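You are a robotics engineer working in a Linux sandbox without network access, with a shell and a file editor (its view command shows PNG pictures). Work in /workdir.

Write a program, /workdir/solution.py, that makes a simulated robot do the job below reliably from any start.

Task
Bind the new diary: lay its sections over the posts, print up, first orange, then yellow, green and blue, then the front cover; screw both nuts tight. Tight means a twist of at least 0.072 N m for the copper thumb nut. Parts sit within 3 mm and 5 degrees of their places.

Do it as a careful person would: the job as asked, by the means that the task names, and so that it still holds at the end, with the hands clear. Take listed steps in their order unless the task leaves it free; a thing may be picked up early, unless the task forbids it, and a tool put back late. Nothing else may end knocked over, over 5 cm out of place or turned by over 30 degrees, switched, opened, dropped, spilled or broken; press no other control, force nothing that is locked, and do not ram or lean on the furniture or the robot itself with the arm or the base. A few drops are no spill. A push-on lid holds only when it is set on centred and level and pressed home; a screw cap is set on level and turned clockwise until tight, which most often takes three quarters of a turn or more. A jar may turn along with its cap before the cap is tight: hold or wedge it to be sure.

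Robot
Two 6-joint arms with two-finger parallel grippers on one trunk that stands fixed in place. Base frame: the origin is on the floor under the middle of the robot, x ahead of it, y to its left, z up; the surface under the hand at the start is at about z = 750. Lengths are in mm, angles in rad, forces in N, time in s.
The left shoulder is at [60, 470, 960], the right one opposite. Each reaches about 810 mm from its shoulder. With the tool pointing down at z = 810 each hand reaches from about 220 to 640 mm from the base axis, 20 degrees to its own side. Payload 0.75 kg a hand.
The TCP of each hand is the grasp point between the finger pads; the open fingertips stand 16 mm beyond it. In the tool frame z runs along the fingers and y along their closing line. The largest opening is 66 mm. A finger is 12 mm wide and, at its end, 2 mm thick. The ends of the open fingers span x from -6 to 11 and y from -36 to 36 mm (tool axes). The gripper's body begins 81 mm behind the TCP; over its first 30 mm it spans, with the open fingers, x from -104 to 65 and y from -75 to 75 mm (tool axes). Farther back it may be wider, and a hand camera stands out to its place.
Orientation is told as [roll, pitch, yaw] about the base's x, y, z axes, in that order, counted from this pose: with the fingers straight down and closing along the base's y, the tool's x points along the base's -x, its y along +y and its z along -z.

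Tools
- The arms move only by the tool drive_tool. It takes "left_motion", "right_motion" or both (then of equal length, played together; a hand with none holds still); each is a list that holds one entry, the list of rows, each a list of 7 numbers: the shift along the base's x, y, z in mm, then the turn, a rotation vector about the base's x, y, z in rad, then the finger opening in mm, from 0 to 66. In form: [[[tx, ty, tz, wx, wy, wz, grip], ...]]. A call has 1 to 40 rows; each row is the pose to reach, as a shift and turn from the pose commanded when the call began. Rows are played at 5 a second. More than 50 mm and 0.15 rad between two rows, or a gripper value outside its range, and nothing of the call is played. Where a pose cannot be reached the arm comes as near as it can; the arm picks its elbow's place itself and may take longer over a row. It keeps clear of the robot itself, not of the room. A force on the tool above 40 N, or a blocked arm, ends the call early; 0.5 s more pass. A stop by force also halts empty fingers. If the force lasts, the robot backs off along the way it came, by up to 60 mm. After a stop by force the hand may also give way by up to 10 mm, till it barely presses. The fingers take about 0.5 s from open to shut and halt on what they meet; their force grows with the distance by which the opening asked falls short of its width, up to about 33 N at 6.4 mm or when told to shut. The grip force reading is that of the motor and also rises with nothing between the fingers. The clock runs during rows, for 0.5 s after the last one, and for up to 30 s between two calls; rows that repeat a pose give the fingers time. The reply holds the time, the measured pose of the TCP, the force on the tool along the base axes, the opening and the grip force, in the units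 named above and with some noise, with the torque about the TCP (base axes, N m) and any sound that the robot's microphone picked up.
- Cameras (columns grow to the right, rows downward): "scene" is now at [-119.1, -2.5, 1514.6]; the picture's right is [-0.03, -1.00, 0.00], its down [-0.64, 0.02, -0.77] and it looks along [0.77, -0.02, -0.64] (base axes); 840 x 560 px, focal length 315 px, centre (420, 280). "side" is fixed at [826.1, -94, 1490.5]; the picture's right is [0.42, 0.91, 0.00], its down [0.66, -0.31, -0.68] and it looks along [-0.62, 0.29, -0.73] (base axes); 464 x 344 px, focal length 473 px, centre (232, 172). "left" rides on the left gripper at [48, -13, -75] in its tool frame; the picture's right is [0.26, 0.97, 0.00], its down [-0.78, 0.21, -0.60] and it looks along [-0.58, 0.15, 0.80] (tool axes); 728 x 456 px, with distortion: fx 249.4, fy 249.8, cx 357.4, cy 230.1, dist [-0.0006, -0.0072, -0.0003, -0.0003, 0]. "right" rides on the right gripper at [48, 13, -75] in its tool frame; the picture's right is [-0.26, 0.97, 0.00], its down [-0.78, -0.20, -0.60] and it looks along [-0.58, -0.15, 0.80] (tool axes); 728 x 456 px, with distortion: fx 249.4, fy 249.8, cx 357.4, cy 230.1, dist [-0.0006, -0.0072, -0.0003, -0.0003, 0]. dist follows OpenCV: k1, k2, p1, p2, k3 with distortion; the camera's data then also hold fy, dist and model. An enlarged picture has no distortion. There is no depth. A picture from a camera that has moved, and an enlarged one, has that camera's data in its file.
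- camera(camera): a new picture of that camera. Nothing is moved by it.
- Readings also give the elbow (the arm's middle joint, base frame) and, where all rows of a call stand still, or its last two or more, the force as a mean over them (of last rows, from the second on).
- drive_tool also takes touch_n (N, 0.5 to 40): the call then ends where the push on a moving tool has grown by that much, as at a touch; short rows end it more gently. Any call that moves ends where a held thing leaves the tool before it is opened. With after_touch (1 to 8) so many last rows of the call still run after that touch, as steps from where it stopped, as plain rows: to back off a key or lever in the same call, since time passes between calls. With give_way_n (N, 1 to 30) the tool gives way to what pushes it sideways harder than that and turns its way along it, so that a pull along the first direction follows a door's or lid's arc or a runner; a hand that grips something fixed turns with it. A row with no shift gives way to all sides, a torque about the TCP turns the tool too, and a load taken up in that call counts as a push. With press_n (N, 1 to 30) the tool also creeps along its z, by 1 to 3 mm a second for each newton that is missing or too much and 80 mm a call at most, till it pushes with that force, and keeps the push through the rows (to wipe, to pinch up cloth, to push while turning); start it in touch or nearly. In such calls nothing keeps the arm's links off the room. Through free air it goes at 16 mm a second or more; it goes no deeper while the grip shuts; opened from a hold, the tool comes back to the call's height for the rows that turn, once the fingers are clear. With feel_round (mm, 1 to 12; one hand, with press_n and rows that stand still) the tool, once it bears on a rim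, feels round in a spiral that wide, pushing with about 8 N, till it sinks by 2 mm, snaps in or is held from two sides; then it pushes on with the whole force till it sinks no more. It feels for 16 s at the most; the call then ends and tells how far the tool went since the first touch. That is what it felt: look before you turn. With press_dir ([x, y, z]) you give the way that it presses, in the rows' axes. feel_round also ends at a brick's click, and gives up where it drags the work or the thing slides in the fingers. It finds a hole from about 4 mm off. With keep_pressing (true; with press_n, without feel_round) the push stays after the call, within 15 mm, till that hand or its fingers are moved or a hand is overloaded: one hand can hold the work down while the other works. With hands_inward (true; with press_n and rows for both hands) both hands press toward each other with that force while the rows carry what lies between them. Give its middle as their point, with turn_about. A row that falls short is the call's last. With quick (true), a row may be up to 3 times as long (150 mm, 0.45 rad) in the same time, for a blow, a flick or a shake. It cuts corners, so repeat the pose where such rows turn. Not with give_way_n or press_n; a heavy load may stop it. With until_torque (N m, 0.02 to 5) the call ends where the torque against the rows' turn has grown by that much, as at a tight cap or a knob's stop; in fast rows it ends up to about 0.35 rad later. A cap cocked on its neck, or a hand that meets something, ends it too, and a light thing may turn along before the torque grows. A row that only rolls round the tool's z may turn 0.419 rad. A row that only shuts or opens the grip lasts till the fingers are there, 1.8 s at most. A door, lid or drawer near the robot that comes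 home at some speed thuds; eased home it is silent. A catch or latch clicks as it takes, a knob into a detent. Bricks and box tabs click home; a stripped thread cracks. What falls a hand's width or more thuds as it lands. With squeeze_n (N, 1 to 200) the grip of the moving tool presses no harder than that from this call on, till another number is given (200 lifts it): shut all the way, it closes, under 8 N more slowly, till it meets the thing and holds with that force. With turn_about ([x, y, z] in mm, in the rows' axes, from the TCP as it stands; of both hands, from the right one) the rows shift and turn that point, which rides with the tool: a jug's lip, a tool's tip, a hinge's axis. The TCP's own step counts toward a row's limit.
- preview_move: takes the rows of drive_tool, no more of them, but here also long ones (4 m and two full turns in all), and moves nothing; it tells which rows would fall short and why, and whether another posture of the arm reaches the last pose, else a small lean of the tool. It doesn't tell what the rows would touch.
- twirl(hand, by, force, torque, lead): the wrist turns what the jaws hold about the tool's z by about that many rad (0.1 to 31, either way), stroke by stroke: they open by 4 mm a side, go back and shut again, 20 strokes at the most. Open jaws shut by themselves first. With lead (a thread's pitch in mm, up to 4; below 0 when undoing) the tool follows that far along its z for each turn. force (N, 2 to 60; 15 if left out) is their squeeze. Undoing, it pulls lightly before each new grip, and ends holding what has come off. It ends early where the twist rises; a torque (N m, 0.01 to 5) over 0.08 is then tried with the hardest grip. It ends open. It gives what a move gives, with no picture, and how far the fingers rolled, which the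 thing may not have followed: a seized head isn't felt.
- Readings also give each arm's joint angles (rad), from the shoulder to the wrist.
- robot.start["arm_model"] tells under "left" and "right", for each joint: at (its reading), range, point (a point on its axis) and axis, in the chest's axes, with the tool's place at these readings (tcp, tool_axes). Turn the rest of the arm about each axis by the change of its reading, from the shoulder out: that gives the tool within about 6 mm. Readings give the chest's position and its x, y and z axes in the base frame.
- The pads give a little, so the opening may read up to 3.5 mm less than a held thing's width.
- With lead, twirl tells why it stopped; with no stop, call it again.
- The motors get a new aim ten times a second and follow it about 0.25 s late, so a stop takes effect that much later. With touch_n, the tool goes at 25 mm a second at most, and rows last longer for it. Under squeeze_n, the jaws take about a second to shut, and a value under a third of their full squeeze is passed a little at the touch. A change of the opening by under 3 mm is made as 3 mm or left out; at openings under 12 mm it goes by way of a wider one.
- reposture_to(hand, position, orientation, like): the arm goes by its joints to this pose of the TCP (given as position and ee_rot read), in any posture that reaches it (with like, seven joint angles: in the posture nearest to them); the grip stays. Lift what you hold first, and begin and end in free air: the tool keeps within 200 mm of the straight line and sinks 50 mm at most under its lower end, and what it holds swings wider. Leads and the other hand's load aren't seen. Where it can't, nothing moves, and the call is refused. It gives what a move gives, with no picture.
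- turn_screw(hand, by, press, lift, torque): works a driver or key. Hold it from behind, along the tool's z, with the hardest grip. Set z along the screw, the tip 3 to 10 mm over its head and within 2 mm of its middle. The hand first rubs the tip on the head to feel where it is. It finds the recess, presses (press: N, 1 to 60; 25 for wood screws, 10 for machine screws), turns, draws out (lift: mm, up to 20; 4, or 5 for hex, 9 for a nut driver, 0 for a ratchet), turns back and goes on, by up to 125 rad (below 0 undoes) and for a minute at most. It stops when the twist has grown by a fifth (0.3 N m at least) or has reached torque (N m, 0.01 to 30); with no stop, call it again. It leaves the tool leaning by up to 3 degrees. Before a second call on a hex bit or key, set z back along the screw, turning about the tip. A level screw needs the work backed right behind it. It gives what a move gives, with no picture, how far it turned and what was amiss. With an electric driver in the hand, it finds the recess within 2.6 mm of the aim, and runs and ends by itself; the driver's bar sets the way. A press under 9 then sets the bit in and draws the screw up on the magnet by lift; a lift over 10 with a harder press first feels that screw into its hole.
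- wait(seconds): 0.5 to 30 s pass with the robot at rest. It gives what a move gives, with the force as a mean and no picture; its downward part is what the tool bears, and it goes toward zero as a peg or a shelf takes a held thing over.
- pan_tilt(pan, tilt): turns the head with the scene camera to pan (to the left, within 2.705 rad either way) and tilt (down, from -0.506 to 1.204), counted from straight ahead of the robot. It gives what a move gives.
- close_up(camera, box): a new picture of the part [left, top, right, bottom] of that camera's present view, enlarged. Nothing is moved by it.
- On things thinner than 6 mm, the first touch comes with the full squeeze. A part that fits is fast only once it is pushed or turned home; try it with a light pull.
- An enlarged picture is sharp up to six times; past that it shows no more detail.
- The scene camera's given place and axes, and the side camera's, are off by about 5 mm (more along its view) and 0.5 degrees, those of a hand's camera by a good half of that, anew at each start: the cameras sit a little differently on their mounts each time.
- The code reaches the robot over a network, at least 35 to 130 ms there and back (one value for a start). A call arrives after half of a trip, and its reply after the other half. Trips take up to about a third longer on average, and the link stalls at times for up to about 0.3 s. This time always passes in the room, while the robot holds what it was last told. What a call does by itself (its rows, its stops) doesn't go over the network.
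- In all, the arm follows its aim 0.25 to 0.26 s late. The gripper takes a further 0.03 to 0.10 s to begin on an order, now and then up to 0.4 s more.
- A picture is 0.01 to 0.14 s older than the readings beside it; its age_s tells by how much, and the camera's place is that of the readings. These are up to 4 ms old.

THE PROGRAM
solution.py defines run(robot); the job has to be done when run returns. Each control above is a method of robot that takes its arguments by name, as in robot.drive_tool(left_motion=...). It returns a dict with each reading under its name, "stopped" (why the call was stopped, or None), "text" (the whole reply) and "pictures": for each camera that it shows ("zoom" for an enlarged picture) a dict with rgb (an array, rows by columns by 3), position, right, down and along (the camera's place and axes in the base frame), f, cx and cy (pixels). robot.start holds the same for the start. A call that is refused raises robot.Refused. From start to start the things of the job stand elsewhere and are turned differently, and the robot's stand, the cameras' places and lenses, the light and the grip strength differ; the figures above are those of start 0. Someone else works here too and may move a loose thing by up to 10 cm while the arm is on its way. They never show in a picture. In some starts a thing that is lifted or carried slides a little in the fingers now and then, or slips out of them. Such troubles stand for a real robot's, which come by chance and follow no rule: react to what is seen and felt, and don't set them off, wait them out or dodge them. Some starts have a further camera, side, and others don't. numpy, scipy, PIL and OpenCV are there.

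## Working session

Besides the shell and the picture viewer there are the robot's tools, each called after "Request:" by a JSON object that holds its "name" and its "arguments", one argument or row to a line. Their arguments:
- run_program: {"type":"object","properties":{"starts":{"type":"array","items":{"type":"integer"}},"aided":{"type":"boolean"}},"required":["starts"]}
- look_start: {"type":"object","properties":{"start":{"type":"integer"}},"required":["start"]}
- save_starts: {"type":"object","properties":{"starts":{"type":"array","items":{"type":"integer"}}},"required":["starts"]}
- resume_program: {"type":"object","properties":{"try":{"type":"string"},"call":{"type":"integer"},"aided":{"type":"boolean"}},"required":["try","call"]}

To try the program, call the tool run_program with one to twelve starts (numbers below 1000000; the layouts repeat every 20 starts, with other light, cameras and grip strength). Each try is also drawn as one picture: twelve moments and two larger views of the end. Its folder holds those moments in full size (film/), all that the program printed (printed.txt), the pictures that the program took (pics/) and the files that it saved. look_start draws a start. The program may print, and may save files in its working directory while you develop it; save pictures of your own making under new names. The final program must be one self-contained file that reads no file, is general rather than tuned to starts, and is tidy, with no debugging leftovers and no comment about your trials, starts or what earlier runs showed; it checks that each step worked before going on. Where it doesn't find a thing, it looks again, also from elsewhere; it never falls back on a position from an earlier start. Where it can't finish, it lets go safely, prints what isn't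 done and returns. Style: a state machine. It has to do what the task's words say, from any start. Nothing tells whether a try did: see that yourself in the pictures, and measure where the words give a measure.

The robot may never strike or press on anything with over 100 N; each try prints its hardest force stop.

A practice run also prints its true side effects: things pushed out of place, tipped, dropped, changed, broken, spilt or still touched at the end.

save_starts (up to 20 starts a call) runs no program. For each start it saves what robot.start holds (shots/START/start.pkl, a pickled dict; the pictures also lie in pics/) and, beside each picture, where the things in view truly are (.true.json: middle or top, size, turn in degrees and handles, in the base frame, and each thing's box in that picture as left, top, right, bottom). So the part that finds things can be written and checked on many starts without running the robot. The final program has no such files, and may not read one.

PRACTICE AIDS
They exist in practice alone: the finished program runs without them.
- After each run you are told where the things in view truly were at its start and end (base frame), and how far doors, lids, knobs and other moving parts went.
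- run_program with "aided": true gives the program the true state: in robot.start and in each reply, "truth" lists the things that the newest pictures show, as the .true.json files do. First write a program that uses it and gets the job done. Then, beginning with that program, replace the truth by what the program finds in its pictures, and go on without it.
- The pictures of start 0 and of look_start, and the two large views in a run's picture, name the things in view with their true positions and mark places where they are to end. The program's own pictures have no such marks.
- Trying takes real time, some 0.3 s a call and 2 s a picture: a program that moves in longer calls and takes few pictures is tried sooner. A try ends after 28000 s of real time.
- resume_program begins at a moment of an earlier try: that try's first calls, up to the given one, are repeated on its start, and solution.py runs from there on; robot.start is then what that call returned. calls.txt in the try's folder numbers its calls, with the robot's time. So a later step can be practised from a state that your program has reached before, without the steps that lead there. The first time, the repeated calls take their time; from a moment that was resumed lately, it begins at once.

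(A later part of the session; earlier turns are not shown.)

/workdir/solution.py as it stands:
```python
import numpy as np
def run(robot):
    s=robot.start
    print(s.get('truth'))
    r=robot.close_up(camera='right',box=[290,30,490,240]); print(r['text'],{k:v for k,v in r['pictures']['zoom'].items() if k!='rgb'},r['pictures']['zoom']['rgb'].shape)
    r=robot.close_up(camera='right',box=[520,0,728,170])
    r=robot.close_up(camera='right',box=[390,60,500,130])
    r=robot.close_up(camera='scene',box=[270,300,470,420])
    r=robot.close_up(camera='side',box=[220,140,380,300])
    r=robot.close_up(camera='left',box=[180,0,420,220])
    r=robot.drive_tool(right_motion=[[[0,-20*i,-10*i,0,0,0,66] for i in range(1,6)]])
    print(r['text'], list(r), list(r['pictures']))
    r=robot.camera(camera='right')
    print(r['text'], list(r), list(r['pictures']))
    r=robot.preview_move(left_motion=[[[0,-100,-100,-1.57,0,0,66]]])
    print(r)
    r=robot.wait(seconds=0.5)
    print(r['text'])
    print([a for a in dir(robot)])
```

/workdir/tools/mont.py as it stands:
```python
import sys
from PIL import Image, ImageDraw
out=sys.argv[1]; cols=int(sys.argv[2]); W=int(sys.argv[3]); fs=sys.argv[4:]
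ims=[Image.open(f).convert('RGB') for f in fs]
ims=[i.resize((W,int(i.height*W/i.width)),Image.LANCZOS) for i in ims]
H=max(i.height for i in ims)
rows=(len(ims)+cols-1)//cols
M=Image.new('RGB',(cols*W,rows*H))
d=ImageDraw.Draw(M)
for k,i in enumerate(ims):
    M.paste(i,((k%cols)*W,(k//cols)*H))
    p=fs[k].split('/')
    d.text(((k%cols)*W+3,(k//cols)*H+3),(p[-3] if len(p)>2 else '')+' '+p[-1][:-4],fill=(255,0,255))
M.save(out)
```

View /workdir/tmp/m.png

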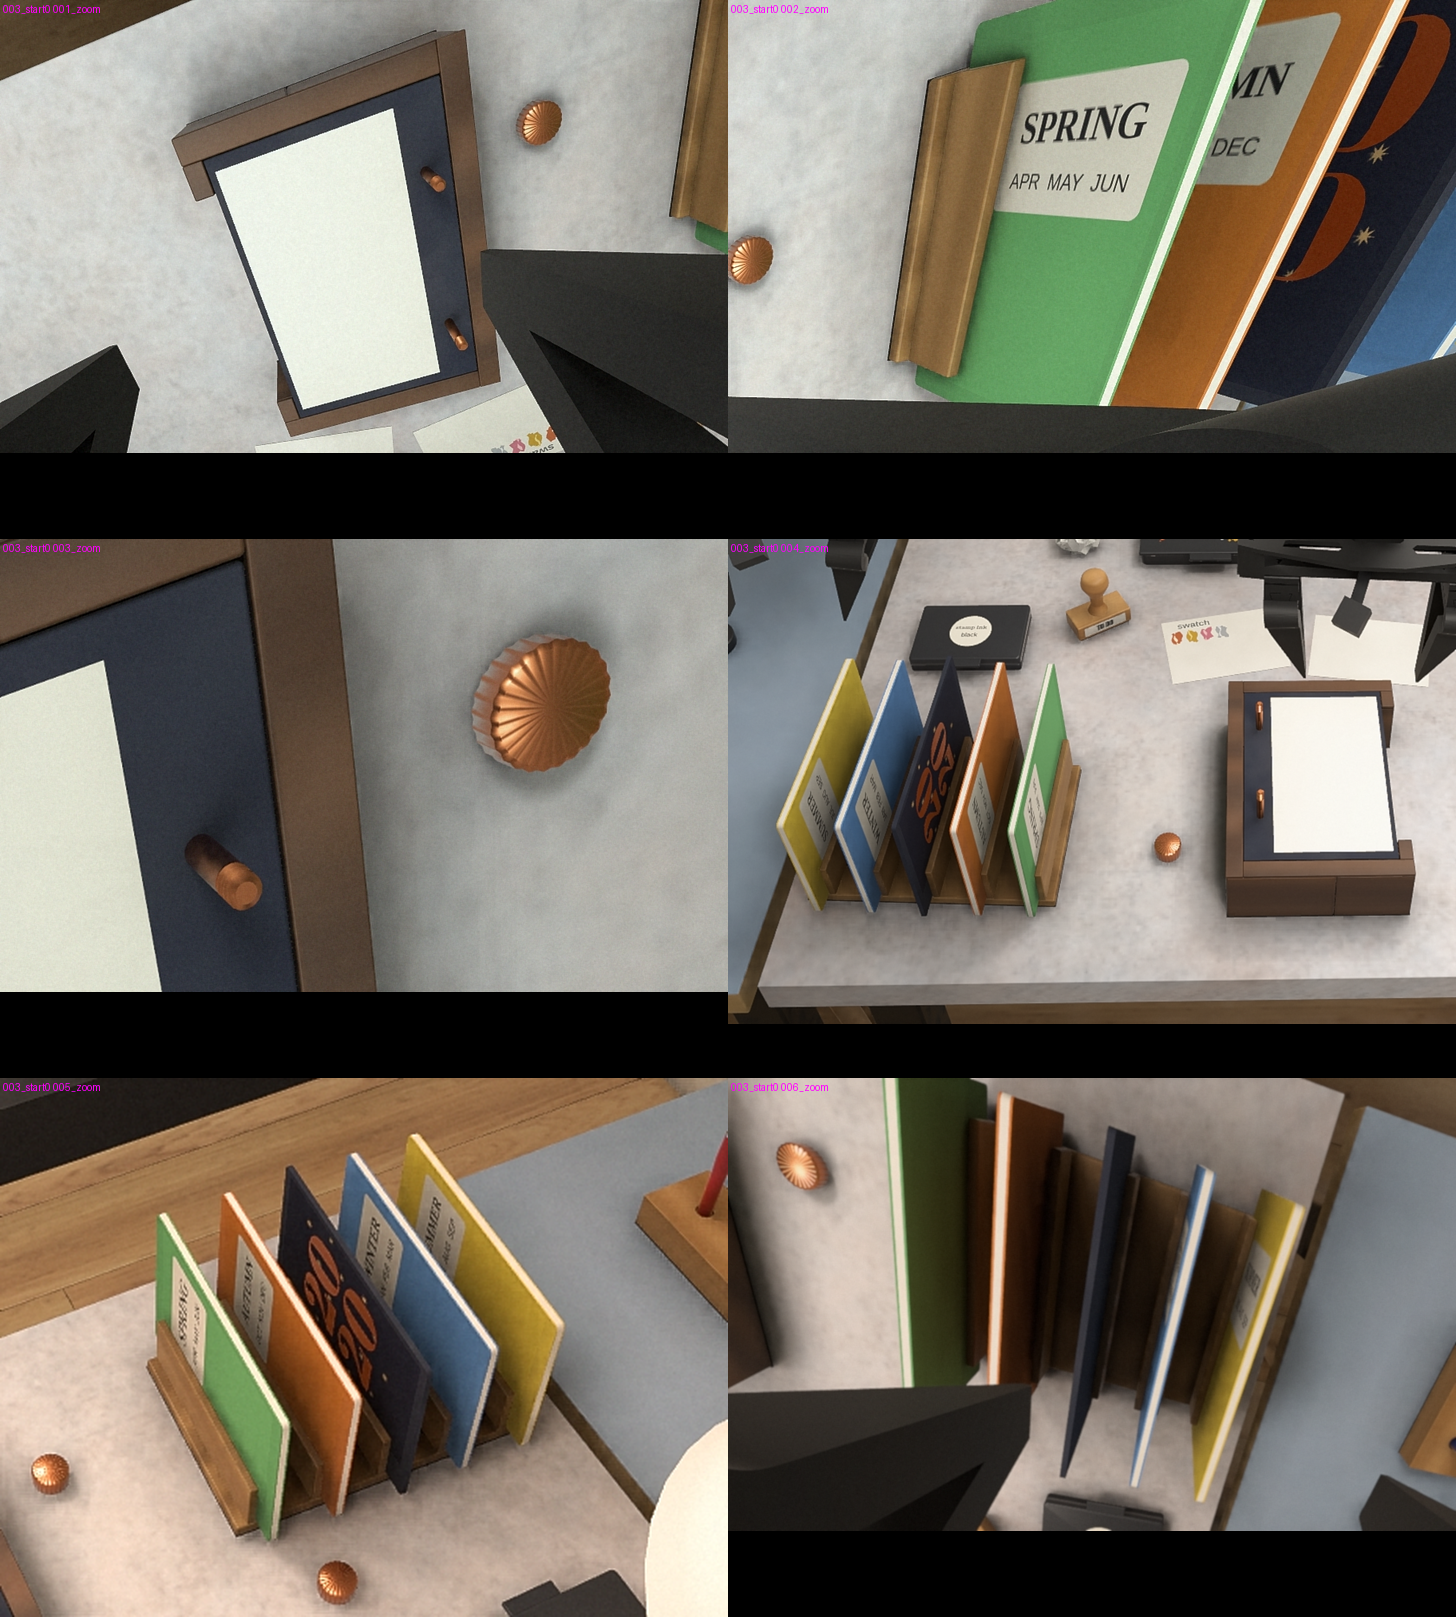

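```bash
cd /workdir; mkdir -p src; cat > src/a_kin.py <<'E'
import numpy as np
import cv2
from scipy.optimize import least_squares
from scipy.spatial.transform import Rotation

X, Y, Z = np.eye(3)
TOOL_DOWN = np.diag([-1.0, 1.0, -1.0])


# ---------------------------------------------------------------- geometry

def unit(v):
    v = np.asarray(v, float)
    return v / np.linalg.norm(v, axis=-1, keepdims=True)


def rot(vector):
    return cv2.Rodrigues(np.asarray(vector, float))[0]


def rotvec(matrix):
    return Rotation.from_matrix(matrix).as_rotvec()


class Pose:
    """A rigid frame: the columns of R are its axes, p is its origin."""

    def __init__(self, R=None, p=None):
        self.R = np.eye(3) if R is None else np.array(R, float)
        self.p = np.zeros(3) if p is None else np.array(p, float)

    def __matmul__(self, other):
        return Pose(self.R @ other.R, self.R @ other.p + self.p)

    def __call__(self, points):
        return np.asarray(points, float) @ self.R.T + self.p

    def inv(self):
        return Pose(self.R.T, -self.R.T @ self.p)

    def shifted(self, shift):
        return Pose(self.R, self.p + shift)

    def advanced(self, distance):
        return self.shifted(distance * self.R[:, 2])

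    def turned(self, vector, about=None):
        about = self.p if about is None else np.asarray(about, float)
        turn = rot(vector)
        return Pose(turn @ self.R, about + turn @ (self.p - about))

    def step_to(self, other):
        return np.r_[other.p - self.p, rotvec(other.R @ self.R.T)]

    def stepped(self, step):
        return Pose(rot(step[3:6]) @ self.R, self.p + step[:3])


def frame(y, z, p):
    z = unit(z)
    x = unit(np.cross(y, z))
    return Pose(np.c_[x, np.cross(z, x), z], p)


# ---------------------------------------------------------------- arms

class Kinematics:
    """Forward and inverse kinematics from the arm model that the robot reports."""

    def __init__(self, model, chest):
        self.at = np.array(model["at"])
        self.low, self.high = np.array(model["range"]).T
        self.points = chest(model["point"])
        self.axes = np.array(model["axis"]) @ chest.R.T
        self.joints = [i for i in range(7) if self.high[i] > self.low[i]]
        axes = model["tool_axes"]
        self.tool = chest @ frame(axes[1], axes[2], model["tcp"])
        self.shoulder = self.points[1]
        self.hand_length = np.linalg.norm(self.tool.p - self.points[5])

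    def chain(self, q):
        link, points, axes = Pose(), self.points.copy(), np.zeros((7, 3))
        for i in self.joints:
            points[i], axes[i] = link(self.points[i]), link.R @ unit(self.axes[i])
            link = link.turned(axes[i] * (q[i] - self.at[i]), points[i])
        return link @ self.tool, points, axes

    def forward(self, q):
        return self.chain(q)[0]

    def jacobian(self, q):
        pose, points, axes = self.chain(q)
        return pose, np.c_[np.cross(axes, pose.p - points), axes].T

    def inverse(self, goal, seed, margin=0.05):
        """Joint angles near the seed that reach the goal, or None."""
        q = np.array(seed, float)
        weight = np.array([1, 1, 1, 200, 200, 200.0])
        for _ in range(80):
            pose, jacobian = self.jacobian(q)
            error = pose.step_to(goal) * weight
            if np.linalg.norm(error) < 0.05:
                return q
            jacobian = jacobian * weight[:, None]
            step = jacobian.T @ np.linalg.solve(jacobian @ jacobian.T + 25 * np.eye(6), error)
            q += step * min(1.0, 0.3 / np.abs(step).max())
            q[self.joints] = np.clip(q, self.low + margin, self.high - margin)[self.joints]
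        return None

    def stretch(self, pose):
        """Distance from the shoulder to the wrist with the tool at this pose."""
        return np.linalg.norm(pose.advanced(-self.hand_length).p - self.shoulder)
E
cat > tools/common.py <<'E'
import json,glob,pickle,sys
import numpy as np
np.set_printoptions(precision=2,suppress=True,linewidth=170)
def truth(s):
    T={'nuts':[]}
    for f in sorted(glob.glob(f'/workdir/shots/{s}/pics/*.true.json')):
        for t in json.load(open(f))['things']:
            if 'nut' in t['name']:
                if t['centre'] not in T['nuts']: T['nuts'].append(t['centre'])
            else: T[t['name']]=t
    return T
def start(s): return pickle.load(open(f'/workdir/shots/{s}/start.pkl','rb'))
def loadpic(f):
    from PIL import Image
    d=json.load(open(f[:-4]+'.json')); d={k:(np.array(v) if isinstance(v,list) else v) for k,v in d.items()}
    d['rgb']=np.array(Image.open(f).convert('RGB')); return d
E
cat > tmp/k1.py <<'E'
import sys; sys.path.insert(0,'tools')
from common import *
exec(open('src/a_kin.py').read())
d=start(0)
K={h:Kinematics(d['arm_model'][h],Pose(None,[0,0,960])) for h in ['left','right']}
for h in K:
    print(K[h].chain(np.zeros(7))[1],K[h].chain(np.zeros(7))[2],K[h].forward(np.zeros(7)).R,K[h].forward(np.zeros(7)).p)
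for beta in [35,50,65]:
  print('beta',beta)
  for s in [0,1,5,10,11,16,17,18,19]:
    T=truth(s)
    for n in ['yellow diary section','green diary section']:
        t=T[n]; Rz=rot(Z*np.radians(t['yaw']+90))
        b=np.radians(beta)
        g=frame(Rz@Y,Rz@np.array([np.sin(b),0,-np.cos(b)]),np.array(t['centre'])+Rz@np.array([-58,0,40]))
        print(s,n[:6],K['left'].inverse(g,d['left_joint angles']),K['left'].inverse(g.shifted(Z*125),d['left_joint angles']),round(K['left'].stretch(g.shifted(Z*125))))
E
python3 tmp/k1.py
```

```text
[[  60.    470.    912.  ]
 [  60.    470.    960.  ]
 [  60.    470.    960.  ]
 [ 119.54  470.05 1259.99]
 [ 119.53  469.98 1460.05]
 [ 119.47  469.98 1560.05]
 [ 119.53  470.01 1664.87]] [[ 0.  0. -1.]
 [ 0.  1.  0.]
 [ 0.  0.  0.]
 [ 0.  1.  0.]
 [ 0.  0. -1.]
 [-0.  1.  0.]
 [-0.  0. -1.]] [[ 1.  0. -0.]
 [-0.  1. -0.]
 [ 0.  0.  1.]] [ 119.43  469.97 1759.79]
[[  60.   -470.    911.9 ]
 [  60.   -470.    960.  ]
 [  60.   -470.    960.  ]
 [ 119.51 -470.   1260.01]
 [ 119.5  -469.97 1459.99]
 [ 119.49 -470.01 1560.07]
 [ 119.53 -469.94 1664.81]] [[ 0.  0.  1.]
 [ 0.  1.  0.]
 [ 0.  0.  0.]
 [ 0.  1.  0.]
 [-0. -0.  1.]
 [ 0.  1.  0.]
 [-0. -0.  1.]] [[ 1. -0. -0.]
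 [ 0.  1. -0.]
 [ 0.  0.  1.]] [ 119.46 -470.02 1759.84]
beta 35
0 yellow [ 0.76 -0.02  0.    2.56 -1.3   0.4   1.89] [ 0.76 -0.36  0.    2.35 -0.58  0.75  1.06] 286
0 green  [ 1.1   0.27  0.    2.12 -0.96  0.65  1.8 ] [ 1.1   0.03  0.    1.95 -0.66  0.94  1.39] 387
1 yellow [ 1.05  0.52  0.    1.68 -0.79  0.77  1.58] [ 1.05  0.34  0.    1.52 -0.61  1.04  1.3 ] 478
1 green  [ 1.18  1.01  0.    0.75 -0.61  1.19  1.35] None 607
5 yellow [ 0.69  0.14  0.    2.33 -1.15  0.41  1.71] [ 0.69 -0.14  0.    2.15 -0.58  0.73  1.05] 339
5 green  [ 0.99  0.42  0.    1.87 -0.86  0.68  1.62] [ 0.99  0.21  0.    1.71 -0.62  0.96  1.28] 441
10 yellow [ 1.26  0.14  0.    2.33 -0.96  0.74  2.05] [ 1.26 -0.15  0.    2.16 -0.68  1.06  1.62] 338
10 green  [ 1.36  0.5   0.    1.72 -0.76  0.96  1.85] [ 1.36  0.31  0.    1.56 -0.64  1.22  1.6 ] 470
11 yellow [ 1.28  0.16  0.    2.3  -0.97  0.72  2.01] [ 1.28 -0.12  0.    2.13 -0.68  1.04  1.58] 345
11 green  [ 1.39  0.52  0.    1.69 -0.76  0.95  1.82] [ 1.39  0.33  0.    1.53 -0.64  1.21  1.57] 477
16 yellow [ 0.92  0.36  0.    1.97 -0.9   0.67  1.7 ] [ 0.92  0.14  0.    1.81 -0.64  0.95  1.34] 418
16 green  [ 1.07  0.73  0.    1.29 -0.69  0.98  1.53] [ 1.07  0.59  0.    1.1  -0.59  1.24  1.31] 545
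17 yellow [ 0.95  0.26  0.    2.14 -1.    0.39  1.48] [ 0.95  0.01  0.    1.97 -0.52  0.7   0.92] 382
17 green  [ 1.23  0.52  0.    1.69 -0.78  0.68  1.44] [ 1.23  0.33  0.    1.53 -0.58  0.95  1.15] 476
18 yellow [ 1.15  0.25  0.    2.16 -0.91  0.77  1.97] [ 1.15 -0.    0.    1.99 -0.68  1.07  1.59] 378
18 green  [ 1.23  0.62  0.    1.49 -0.72  1.02  1.76] [ 1.23  0.46  0.    1.32 -0.63  1.28  1.53] 512
19 yellow [ 1.28  0.34  0.    2.01 -0.84  0.86  1.95] [ 1.28  0.11  0.    1.85 -0.66  1.14  1.64] 411
19 green  [ 1.34  0.75  0.    1.26 -0.67  1.14  1.72] [ 1.34  0.61  0.    1.07 -0.61  1.4   1.52] 549
beta 50
0 yellow [ 0.89  0.07  0.    2.68 -1.95  0.66  2.65] [ 0.89 -0.39  0.    2.51 -1.11  0.69  1.62] 243
0 green  [ 1.21  0.33  0.    2.2  -1.41  0.79  2.31] [ 1.21  0.03  0.    2.08 -1.06  0.93  1.79] 356
1 yellow [ 1.12  0.55  0.    1.78 -1.24  0.82  2.03] [ 1.12  0.32  0.    1.67 -0.99  0.97  1.64] 449
1 green  [ 1.24  0.99  0.    0.92 -0.94  1.11  1.63] [ 1.24  0.86  0.    0.73 -0.85  1.31  1.37] 585
5 yellow [ 0.78  0.2   0.    2.45 -1.88  0.6   2.51] [ 0.79 -0.17  0.    2.31 -1.14  0.64  1.62] 297
5 green  [ 1.07  0.45  0.    1.97 -1.35  0.76  2.14] [ 1.07  0.2   0.    1.86 -1.03  0.9   1.67] 409
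10 yellow [ 1.4   0.24  0.    2.38 -1.27  0.92  2.46] [ 1.4  -0.11  0.    2.25 -1.    1.12  1.95] 313
10 green  [ 1.44  0.56  0.    1.76 -1.06  1.06  2.15] [ 1.44  0.34  0.    1.65 -0.94  1.24  1.84] 453
11 yellow [ 1.41  0.25  0.    2.36 -1.31  0.89  2.44] [ 1.41 -0.09  0.    2.23 -1.02  1.08  1.92] 319
11 green  [ 1.48  0.57  0.    1.73 -1.07  1.04  2.12] [ 1.48  0.35  0.    1.62 -0.94  1.22  1.81] 458
16 yellow [ 1.01  0.4   0.    2.06 -1.37  0.77  2.21] [ 1.01  0.13  0.    1.95 -1.05  0.91  1.73] 387
16 green  [ 1.14  0.75  0.    1.39 -1.06  0.99  1.86] [ 1.14  0.57  0.    1.27 -0.92  1.15  1.57] 521
17 yellow [ 1.02  0.29  0.    2.28 -1.88  0.52  2.4 ] [ 1.02 -0.03  0.    2.15 -1.12  0.56  1.52] 338
17 green  [ 1.31  0.53  0.    1.81 -1.33  0.7   2.  ] [ 1.31  0.3   0.    1.7  -1.    0.84  1.55] 442
18 yellow [ 1.26  0.33  0.    2.21 -1.24  0.92  2.36] [ 1.26  0.02  0.    2.09 -1.    1.11  1.91] 354
18 green  [ 1.31  0.67  0.    1.54 -1.02  1.1   2.03] [ 1.31  0.47  0.    1.42 -0.92  1.27  1.75] 495
19 yellow [ 1.39  0.41  0.    2.04 -1.14  0.99  2.29] [ 1.39  0.14  0.    1.93 -0.97  1.19  1.92] 392
19 green  [ 1.42  0.79  0.    1.3  -0.96  1.2   1.95] [ 1.42  0.62  0.    1.17 -0.89  1.38  1.7 ] 535
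beta 65
0 yellow None [ 1.01 -0.33  0.    2.65 -1.63  0.83  2.2 ] 204
0 green  [ 1.29  0.45  0.    2.24 -1.67  1.03  2.64] [ 1.29  0.09  0.    2.18 -1.42  1.04  2.16] 330
1 yellow [ 1.18  0.63  0.    1.83 -1.57  1.    2.37] [ 1.18  0.36  0.    1.78 -1.37  1.03  1.99] 426
1 green  [ 1.29  1.03  0.    0.99 -1.27  1.15  1.89] [ 1.29  0.84  0.    0.92 -1.17  1.24  1.63] 567
5 yellow [ 0.87  0.34  0.    2.51 -2.14  0.96  2.88] [ 0.87 -0.12  0.    2.45 -1.7   0.77  2.22] 261
5 green  [ 1.14  0.54  0.    2.02 -1.68  0.97  2.5 ] [ 1.14  0.24  0.    1.97 -1.43  0.98  2.06] 384
10 yellow [ 1.5   0.39  0.    2.39 -1.44  1.15  2.74] [ 1.5  -0.02  0.    2.33 -1.26  1.26  2.25] 293
10 green  [ 1.51  0.66  0.    1.76 -1.29  1.23  2.37] [ 1.51  0.4   0.    1.71 -1.2   1.33  2.06] 440
11 yellow [ 1.51  0.4   0.    2.37 -1.49  1.13  2.73] [ 1.51 -0.    0.    2.31 -1.29  1.22  2.23] 298
11 green  [ 1.54  0.67  0.    1.74 -1.31  1.21  2.35] [ 1.54  0.41  0.    1.69 -1.21  1.3   2.04] 444
16 yellow [ 1.08  0.5   0.    2.11 -1.67  1.    2.56] [ 1.08  0.18  0.    2.06 -1.43  1.01  2.11] 362
16 green  [ 1.19  0.81  0.    1.44 -1.37  1.1   2.14] [ 1.19  0.59  0.    1.38 -1.24  1.17  1.84] 502
17 yellow [ 1.08  0.4   0.    2.35 -2.23  0.87  2.81] [ 1.08  0.01  0.    2.3  -1.79  0.67  2.21] 302
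17 green  [ 1.36  0.61  0.    1.88 -1.73  0.89  2.41] [ 1.36  0.33  0.    1.83 -1.46  0.88  1.99] 415
18 yellow [ 1.35  0.46  0.    2.22 -1.44  1.14  2.63] [ 1.35  0.1   0.    2.16 -1.28  1.23  2.2 ] 335
18 green  [ 1.37  0.76  0.    1.55 -1.27  1.24  2.25] [ 1.37  0.52  0.    1.5  -1.19  1.34  1.96] 482
19 yellow [ 1.46  0.53  0.    2.05 -1.34  1.19  2.53] [ 1.46  0.22  0.    2.   -1.22  1.3   2.16] 376
19 green  [ 1.47  0.88  0.    1.31 -1.21  1.32  2.13] [ 1.47  0.66  0.    1.25 -1.16  1.42  1.88] 524
```

```bash
cd /workdir; cat > src/b_arm.py <<'E'


class Trouble(Exception):
    """A step did not work out."""


class Arm:
    """One arm, driven to absolute poses in the frame of its own readings."""

    def __init__(self, rig, side):
        self.rig, self.side = rig, side
        start = rig.robot.start
        chest = Pose(np.array(start["chest axes"]).T, start["chest position"])
        self.kin = Kinematics(start["arm_model"][side], chest)
        self.grip = 66.0
        self.aim = self.pose

    def read(self, name):
        return np.array(self.rig.reading[f"{self.side}_{name}"], float)

    @property
    def pose(self):
        turn = Rotation.from_euler("xyz", self.read("ee_rot")).as_matrix()
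        return Pose(turn @ TOOL_DOWN, self.read("position"))

    @property
    def joints(self):
        return self.read("joint angles")

    @property
    def gap(self):
        return float(self.read("finger_gap"))

    def play(self, poses, grips=None, **options):
        """Command the poses row by row; returns why the arm stopped early, or None."""
        grips = [self.grip] * len(poses) if grips is None else grips
        for first in range(0, len(poses), 40):
            part = list(zip(poses, grips))[first:first + 40]
            rows = [[*map(float, self.aim.step_to(pose)), float(grip)] for pose, grip in part]
            reply = self.rig.call("drive_tool", **{f"{self.side}_motion": [rows]}, **options)
            self.aim, self.grip = part[-1]
            if reply["stopped"]:
                self.aim = self.pose
                return reply["stopped"]
        return None

    def line(self, goal, speed=20.0, spin=0.1, start=None):
        start = self.aim if start is None else start
        step = start.step_to(goal)
        count = int(max(np.linalg.norm(step[:3]) / speed, np.linalg.norm(step[3:]) / spin)) + 1
        return [start.stepped(step * (i + 1) / count) for i in range(count)]

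    def move(self, goal, speed=20.0, spin=0.1, **options):
        return self.play(self.line(goal, speed, spin), **options)

    def set_grip(self, opening, rows=3, **options):
        return self.play([self.aim] * rows, [opening] * rows, **options)

    def swing(self, goal, seed=None):
        """Go to the goal along a straight line in joint space."""
        begin = self.kin.inverse(self.aim, self.joints, 0.0)
        end = self.kin.inverse(goal, self.joints if seed is None else seed)
        if end is None:
            raise Trouble(f"the {self.side} arm does not reach")
        begin = self.joints if begin is None else begin
        fine = [self.kin.forward(begin + (end - begin) * t) for t in np.linspace(0, 1, 21)]
        steps = np.array([a.step_to(b) for a, b in zip(fine, fine[1:])])
        count = int(20 * max(np.linalg.norm(steps[:, :3], axis=1).max() / 22,
                             np.linalg.norm(steps[:, 3:], axis=1).max() / 0.085)) + 2
        eased = (1 - np.cos(np.pi * np.arange(1, count) / count)) / 2
        return self.play([self.kin.forward(begin + (end - begin) * t) for t in eased] + [goal])


class Rig:
    """The robot with its latest readings."""

    def __init__(self, robot):
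        self.robot = robot
        self.reading = robot.start
        self.left, self.right = Arm(self, "left"), Arm(self, "right")

    def call(self, name, **arguments):
        reply = getattr(self.robot, name)(**arguments)
        self.last = reply
        if "left_position" in reply:
            self.reading = reply
        return reply
E
cat > src/x_util.py <<'E'

np.set_printoptions(precision=2,suppress=True,linewidth=170)
KNOWN=('time_s','left_','right_','chest','head pan','left joints allow','right joints allow')
def extra(r): return [l for l in r['text'].split('\n') if not l.startswith(KNOWN)]
def say(a,tag=''):
    e=a.aim.step_to(a.pose)
    print(tag,a.side,'t',a.rig.reading['time_s'],'p',a.pose.p,'err',e[:3],np.degrees(e[3:]),'F',a.read('wrist_force'),'T',a.read('torque'),'gap',a.gap,a.read('gripper_force'),extra(a.rig.reading))
def thing(r,name):
    return [t for t in r['truth'] if t['name'].startswith(name)]
def proj(p,P):
    d=np.array(P)-p['position']; return np.array([p['cx']+p['f']*(d@p['right'])/(d@p['along']),p['cy']+p['f']*(d@p['down'])/(d@p['along'])])
def zoom(rig,cam,pic,P,k):
    u=proj(pic,P); h,w=pic['rgb'].shape[:2]; w2,h2=w/k/2,h/k/2
    u=np.clip(u,[w2,h2],[w-w2,h-h2])
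    return rig.call('close_up',camera=cam,box=[int(u[0]-w2),int(u[1]-h2),int(u[0]+w2),int(u[1]+h2)])
E
cat > tmp/e1.py <<'E'
def run(robot):
    rig=Rig(robot); L,R=rig.left,rig.right; s=robot.start
    sc=s['pictures']['scene']; sd=s['pictures']['side']
    t=thing(s,'orange')[0]; Rz=rot(Z*np.radians(t['yaw']+90)); b=np.radians(50)
    S=Pose(Rz@np.c_[-X,-Z,-Y],t['centre'])
    GL=frame(-Z,[-np.sin(b),np.cos(b),0],[62,-40,0])
    g=S@GL
    R.move(R.aim.shifted([-30,-130,30])); say(R)
    L.swing(g.advanced(-60).shifted(Z*80)); say(L); rig.call('camera',camera='left')
    L.move(g.advanced(-60)); say(L); rig.call('camera',camera='left'); zoom(rig,'scene',sc,g.advanced(-60).p,5); zoom(rig,'side',sd,g.advanced(-60).p,2)
    L.set_grip(0); say(L); rig.call('camera',camera='left');
    L.set_grip(26); say(L); rig.call('camera',camera='left');
    L.move(g.advanced(-35),5); say(L); rig.call('camera',camera='left');
    L.move(g,5); say(L); rig.call('camera',camera='left'); zoom(rig,'scene',sc,g.p,6); zoom(rig,'side',sd,g.p,3)
    L.set_grip(0); say(L); rig.call('camera',camera='left'); print(thing(rig.last,'orange'))
    L.move(g.shifted(Z*50),5); say(L); rig.call('camera',camera='left'); print(thing(rig.last,'orange'))
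    L.move(g.shifted(Z*135),10); say(L); rig.call('camera',camera='left'); print(thing(rig.last,'orange'))
    H=Pose(np.c_[Y,-Z,-X],[380,0,950])
    L.swing(H@GL); say(L); print(L.joints); rig.call('camera',camera='left');zoom(rig,'scene',sc,H.p,6); print(thing(rig.last,'orange'));zoom(rig,'scene',sc,H.p,2.5)
    p=rig.call('camera',camera='right')['pictures']['right']; zoom(rig,'right',p,H.p,3)
E
cat src/a_kin.py src/b_arm.py src/x_util.py tmp/e1.py > solution.py
```

```text
(no output)
```

Request:
{"name": "run_program", "arguments": {
  "starts": [0],
  "aided": true
}}

```text
start 0: the program ran to its end; ended at 30 s after 29 calls; force stops 0; side effects: bind orange is still touched; picture: runs/004_start0/film.png
truly, at the start (base frame, mm): orange diary section middle [389.0, 193.0, 810.0], turned -93.0 degrees; yellow diary section middle [394.0, 307.0, 810.0], turned -93.0 degrees; green diary section middle [387.0, 155.0, 810.0], turned -93.0 degrees; blue diary section middle [392.0, 269.0, 810.0], turned -93.0 degrees; front cover middle [390.0, 231.0, 812.0], turned 87.0 degrees; copper thumb nut middle [494.0, 171.0, 755.0], turned -21.0 degrees; copper thumb nut middle [372.0, 65.0, 755.0], turned -143.0 degrees; back cover middle [405.0, -47.0, 816.0], turned -90.0 degrees; binding cradle middle [405.0, -46.0, 776.0], turned -90.0 degrees; letter sorter middle [390.0, 231.0, 770.0], turned -93.0 degrees; red travel brush middle [377.0, 498.0, 811.0], turned -90.0 degrees; blue travel brush middle [433.0, 498.0, 811.0], turned -90.0 degrees; january card middle [574.0, -105.0, 750.0], turned -98.0 degrees; ink pad lid middle [584.0, 250.0, 765.0], turned to -0.0 degrees (shut 0.0, open 175.0); swatch card middle [582.0, 25.0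, 750.0], turned -79.0 degrees; ink pad middle [585.0, 250.0, 756.0], turned -90.0 degrees
truly, at the end (base frame, mm): orange diary section middle [369.0, 20.0, 906.0], turned -91.0 degrees; yellow diary section middle [479.0, 107.0, 810.0], turned -59.0 degrees; green diary section middle [327.0, 79.0, 810.0], turned 95.0 degrees; blue diary section middle [441.0, 97.0, 810.0], turned -55.0 degrees; front cover middle [403.0, 92.0, 812.0], turned -26.0 degrees; copper thumb nut middle [495.0, 170.0, 755.0], turned -17.0 degrees; copper thumb nut middle [310.0, 21.0, 755.0], turned -122.0 degrees; back cover middle [403.0, -57.0, 816.0], turned -84.0 degrees; letter sorter middle [402.0, 93.0, 770.0], turned -159.0 degrees; binding cradle middle [402.0, -55.0, 776.0], turned -84.0 degrees; swatch card middle [582.0, 25.0, 750.0], turned -79.0 degrees; rubber stamp middle [610.0, 140.0, 781.0], turned -59.0 degrees; january card middle [574.0, -105.0, 750.0], turned -98.0 degrees; ink pad lid middle [584.0, 250.0, 765.0], turned to -0.0 degrees (shut 0.0, open 175.0); ink pad middle [585.0, 250.0, 756.0], turned -90.0 degrees; pencil middle [555.0, -320.0, 754.0], turned -87.0 degrees
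truly, parts that move: ink pad lid turns from 0 (shut) to 175 (open) degrees: -0 at the start, -0 to -0 on the way, -0 at the end
 right t 2.0 p [ 314.3 -197.1 1034.7] err [-0.3  4.3  2.4] [-0.12  0.23  0.12] F [5.  7.  2.6] T [-0.05  0.03 -0.09] gap 65.9 0.1 []
 left t 5.7 p [283.6 200.3 968.5] err [ 2.41  1.65 -0.07] [ 0.61 -0.23  0.08] F [ 2.6 -7.6  0.5] T [0.07 0.05 0.11] gap 65.9 0.0 []
 left t 7.5 p [281.8 199.1 894.5] err [0.61 0.45 5.93] [-0.1  -0.53 -0.07] F [ 0.5 -2.   3.7] T [ 0.11 -0.03  0.07] gap 65.9 0.1 []
 left t 9.6 p [282.1 199.6 893.7] err [0.91 0.95 5.13] [-0.22 -0.7  -0.14] F [-0.2 -0.9  3.5] T [-0.02  0.06  0.09] gap 0.0 26.1 []
 left t 11.1 p [281.4 199.8 890.8] err [0.21 1.15 2.23] [ 0.24 -0.38 -0.42] F [-0.2 -2.7 -0.6] T [ 0.02 -0.09  0.08] gap 25.9 0.1 []
 left t 13.1 p [297.5 201.6 874. ] err [-2.81  3.95  1.5 ] [ 0.82 -0.36 -0.57] F [-2.5  4.3  3. ] T [ 0.11 -0.05  0.09] gap 25.9 0.1 []
 left t 15.5 p [322.8 199.2 852.2] err [-4.28  2.96  2.2 ] [ 0.76 -0.24 -0.6 ] F [-3.3  4.7  2.8] T [ 0.11 -0.07  0.09] gap 25.9 0.0 []
 left t 17.4 p [324.8 200.1 851.5] err [-2.28  3.86  1.5 ] [ 0.36 -0.21 -0.17] F [-4.4  4.3  3.8] T [ 0.07 -0.24  0.43] gap 4.8 32.8 []
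[{'name': 'orange diary section', 'centre': [389.0, 189.0, 811.0], 'size': [105.0, 148.0, 5.0], 'yaw': -90.0, 'tilt': 92, 'foot_top_z': [758.0, 863.0]}]
 left t 20.4 p [325.3 201.  893.1] err [-1.78  4.76 -6.9 ] [ 1.16  0.13 -0.45] F [-0.6  0.3 -6. ] T [-0.12  0.09 -0.06] gap 4.1 32.6 []
[{'name': 'orange diary section', 'centre': [390.0, 186.0, 853.0], 'size': [105.0, 148.0, 5.0], 'yaw': -83.0, 'tilt': 92, 'foot_top_z': [800.0, 906.0]}]
 left t 23.0 p [326.5 201.  977.7] err [-0.58  4.76 -7.3 ] [1.15 0.02 0.06] F [ 1.2  1.2 -6.1] T [-0.12  0.03 -0.05] gap 4.1 32.7 []
[{'name': 'orange diary section', 'centre': [393.0, 188.0, 940.0], 'size': [105.0, 148.0, 5.0], 'yaw': -98.0, 'tilt': 92, 'foot_top_z': [887.0, 992.0]}]
 left t 29.4 p [375.6  65.4 984.9] err [-4.4  3.4 -5.1] [ 0.3   1.56 -0.36] F [-6.6  5.1 -0.5] T [ 0.11  0.09 -0.04] gap 4.1 32.9 []
[ 0.67  0.26  0.    1.73  0.98  0.83 -1.48]
[{'name': 'orange diary section', 'centre': [368.0, 20.0, 905.0], 'size': [105.0, 148.0, 5.0], 'yaw': -91.0, 'tilt': 89, 'foot_top_z': [821.0, 990.0]}]
```

```bash
cd /workdir; ls runs/004_start0/pics/*.png | tr '\n' ' '; python3 tools/mont.py tmp/m.png 3 600 $(ls runs/004_start0/pics/*.png | grep -v 000_)
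```

```text
runs/004_start0/pics/000_left.png runs/004_start0/pics/000_right.png runs/004_start0/pics/000_scene.png runs/004_start0/pics/000_side.png runs/004_start0/pics/004_left.png runs/004_start0/pics/006_left.png runs/004_start0/pics/007_zoom.png runs/004_start0/pics/008_zoom.png runs/004_start0/pics/010_left.png runs/004_start0/pics/013_left.png runs/004_start0/pics/015_left.png runs/004_start0/pics/017_left.png runs/004_start0/pics/018_zoom.png runs/004_start0/pics/019_zoom.png runs/004_start0/pics/022_left.png runs/004_start0/pics/024_left.png runs/004_start0/pics/027_left.png runs/004_start0/pics/030_left.png runs/004_start0/pics/031_zoom.png runs/004_start0/pics/032_zoom.png runs/004_start0/pics/033_right.png runs/004_start0/pics/034_zoom.png 
```

View /workdir/tmp/m.png

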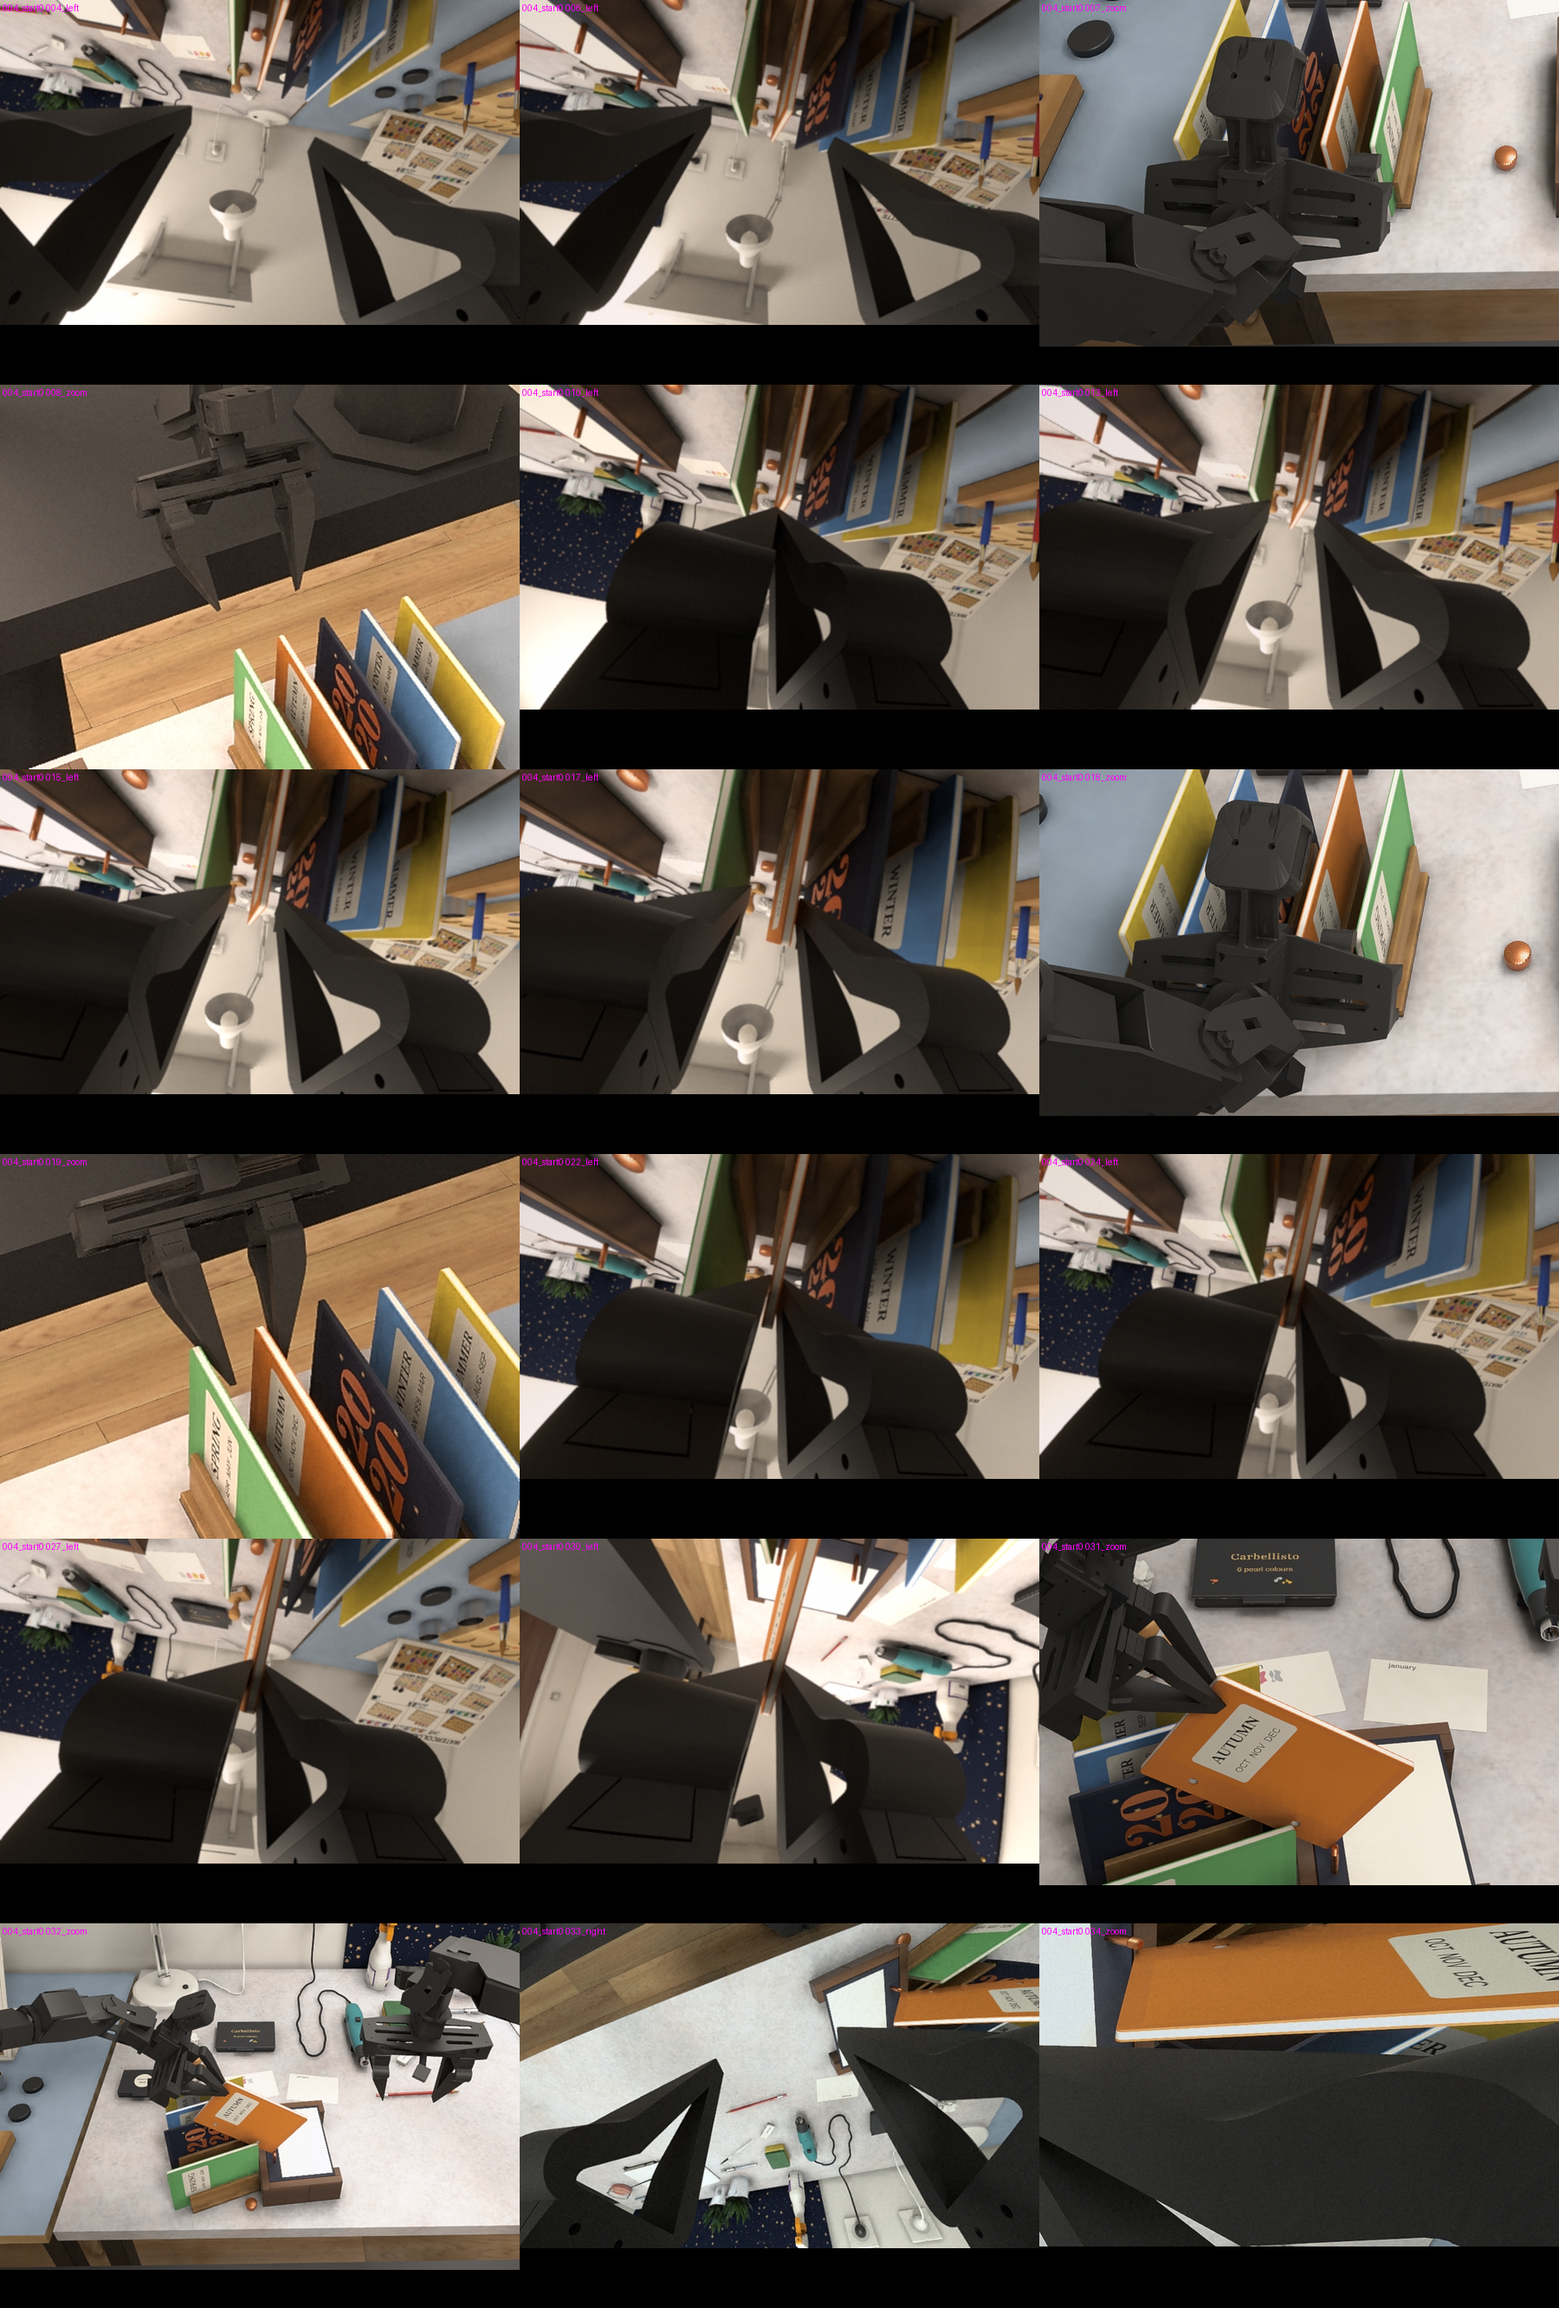

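```bash
cd /workdir; python3 tools/mont.py tmp/m.png 5 310 $(for i in $(seq 0 19); do echo shots/$i/pics/000_right.png; done) $(for i in $(seq 0 19); do echo shots/$i/pics/000_scene.png; done); python3 -c "
import sys; sys.path.insert(0,'tools')
from common import *
for s in range(0,20,3):
    d=start(s); print(s,[(c,p['f'],p['cx'],p['cy'],p.get('fy'),p.get('dist'),p['rgb'].shape) for c,p in d['pictures'].items() if c in ('left','scene')], d['pictures']['scene']['position'])
"
```

```text
0 [('scene', 314.9, 420.0, 280.0, None, None, (560, 840, 3)), ('left', 249.4, 357.4, 230.1, 249.8, array([-0.  , -0.01, -0.  , -0.  ,  0.  ]), (456, 728, 3))] [-119.1   -2.5 1514.6]
3 [('scene', 319.4, 420.0, 280.0, None, None, (560, 840, 3)), ('left', 249.4, 357.4, 230.1, 249.8, array([-0.  , -0.01, -0.  , -0.  ,  0.  ]), (456, 728, 3))] [-133.6    5.6 1487.6]
6 [('scene', 313.7, 420.0, 280.0, None, None, (560, 840, 3)), ('left', 249.4, 357.4, 230.1, 249.8, array([-0.  , -0.01, -0.  , -0.  ,  0.  ]), (456, 728, 3))] [-135.2    7.4 1490.5]
9 [('scene', 349.3, 420.0, 280.0, None, None, (560, 840, 3)), ('left', 249.4, 357.4, 230.1, 249.8, array([-0.  , -0.01, -0.  , -0.  ,  0.  ]), (456, 728, 3))] [-134.5  -10.3 1491.7]
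12 [('scene', 331.4, 420.0, 280.0, None, None, (560, 840, 3)), ('left', 249.4, 357.4, 230.1, 249.8, array([-0.  , -0.01, -0.  , -0.  ,  0.  ]), (456, 728, 3))] [-132.7    3.4 1493. ]
15 [('scene', 380.2, 420.0, 280.0, None, None, (560, 840, 3)), ('left', 249.4, 357.4, 230.1, 249.8, array([-0.  , -0.01, -0.  , -0.  ,  0.  ]), (456, 728, 3))] [-130.8   37.  1508. ]
18 [('scene', 383.4, 420.0, 280.0, None, None, (560, 840, 3)), ('left', 249.4, 357.4, 230.1, 249.8, array([-0.  , -0.01, -0.  , -0.  ,  0.  ]), (456, 728, 3))] [-139.4   -8.2 1486.2]
```

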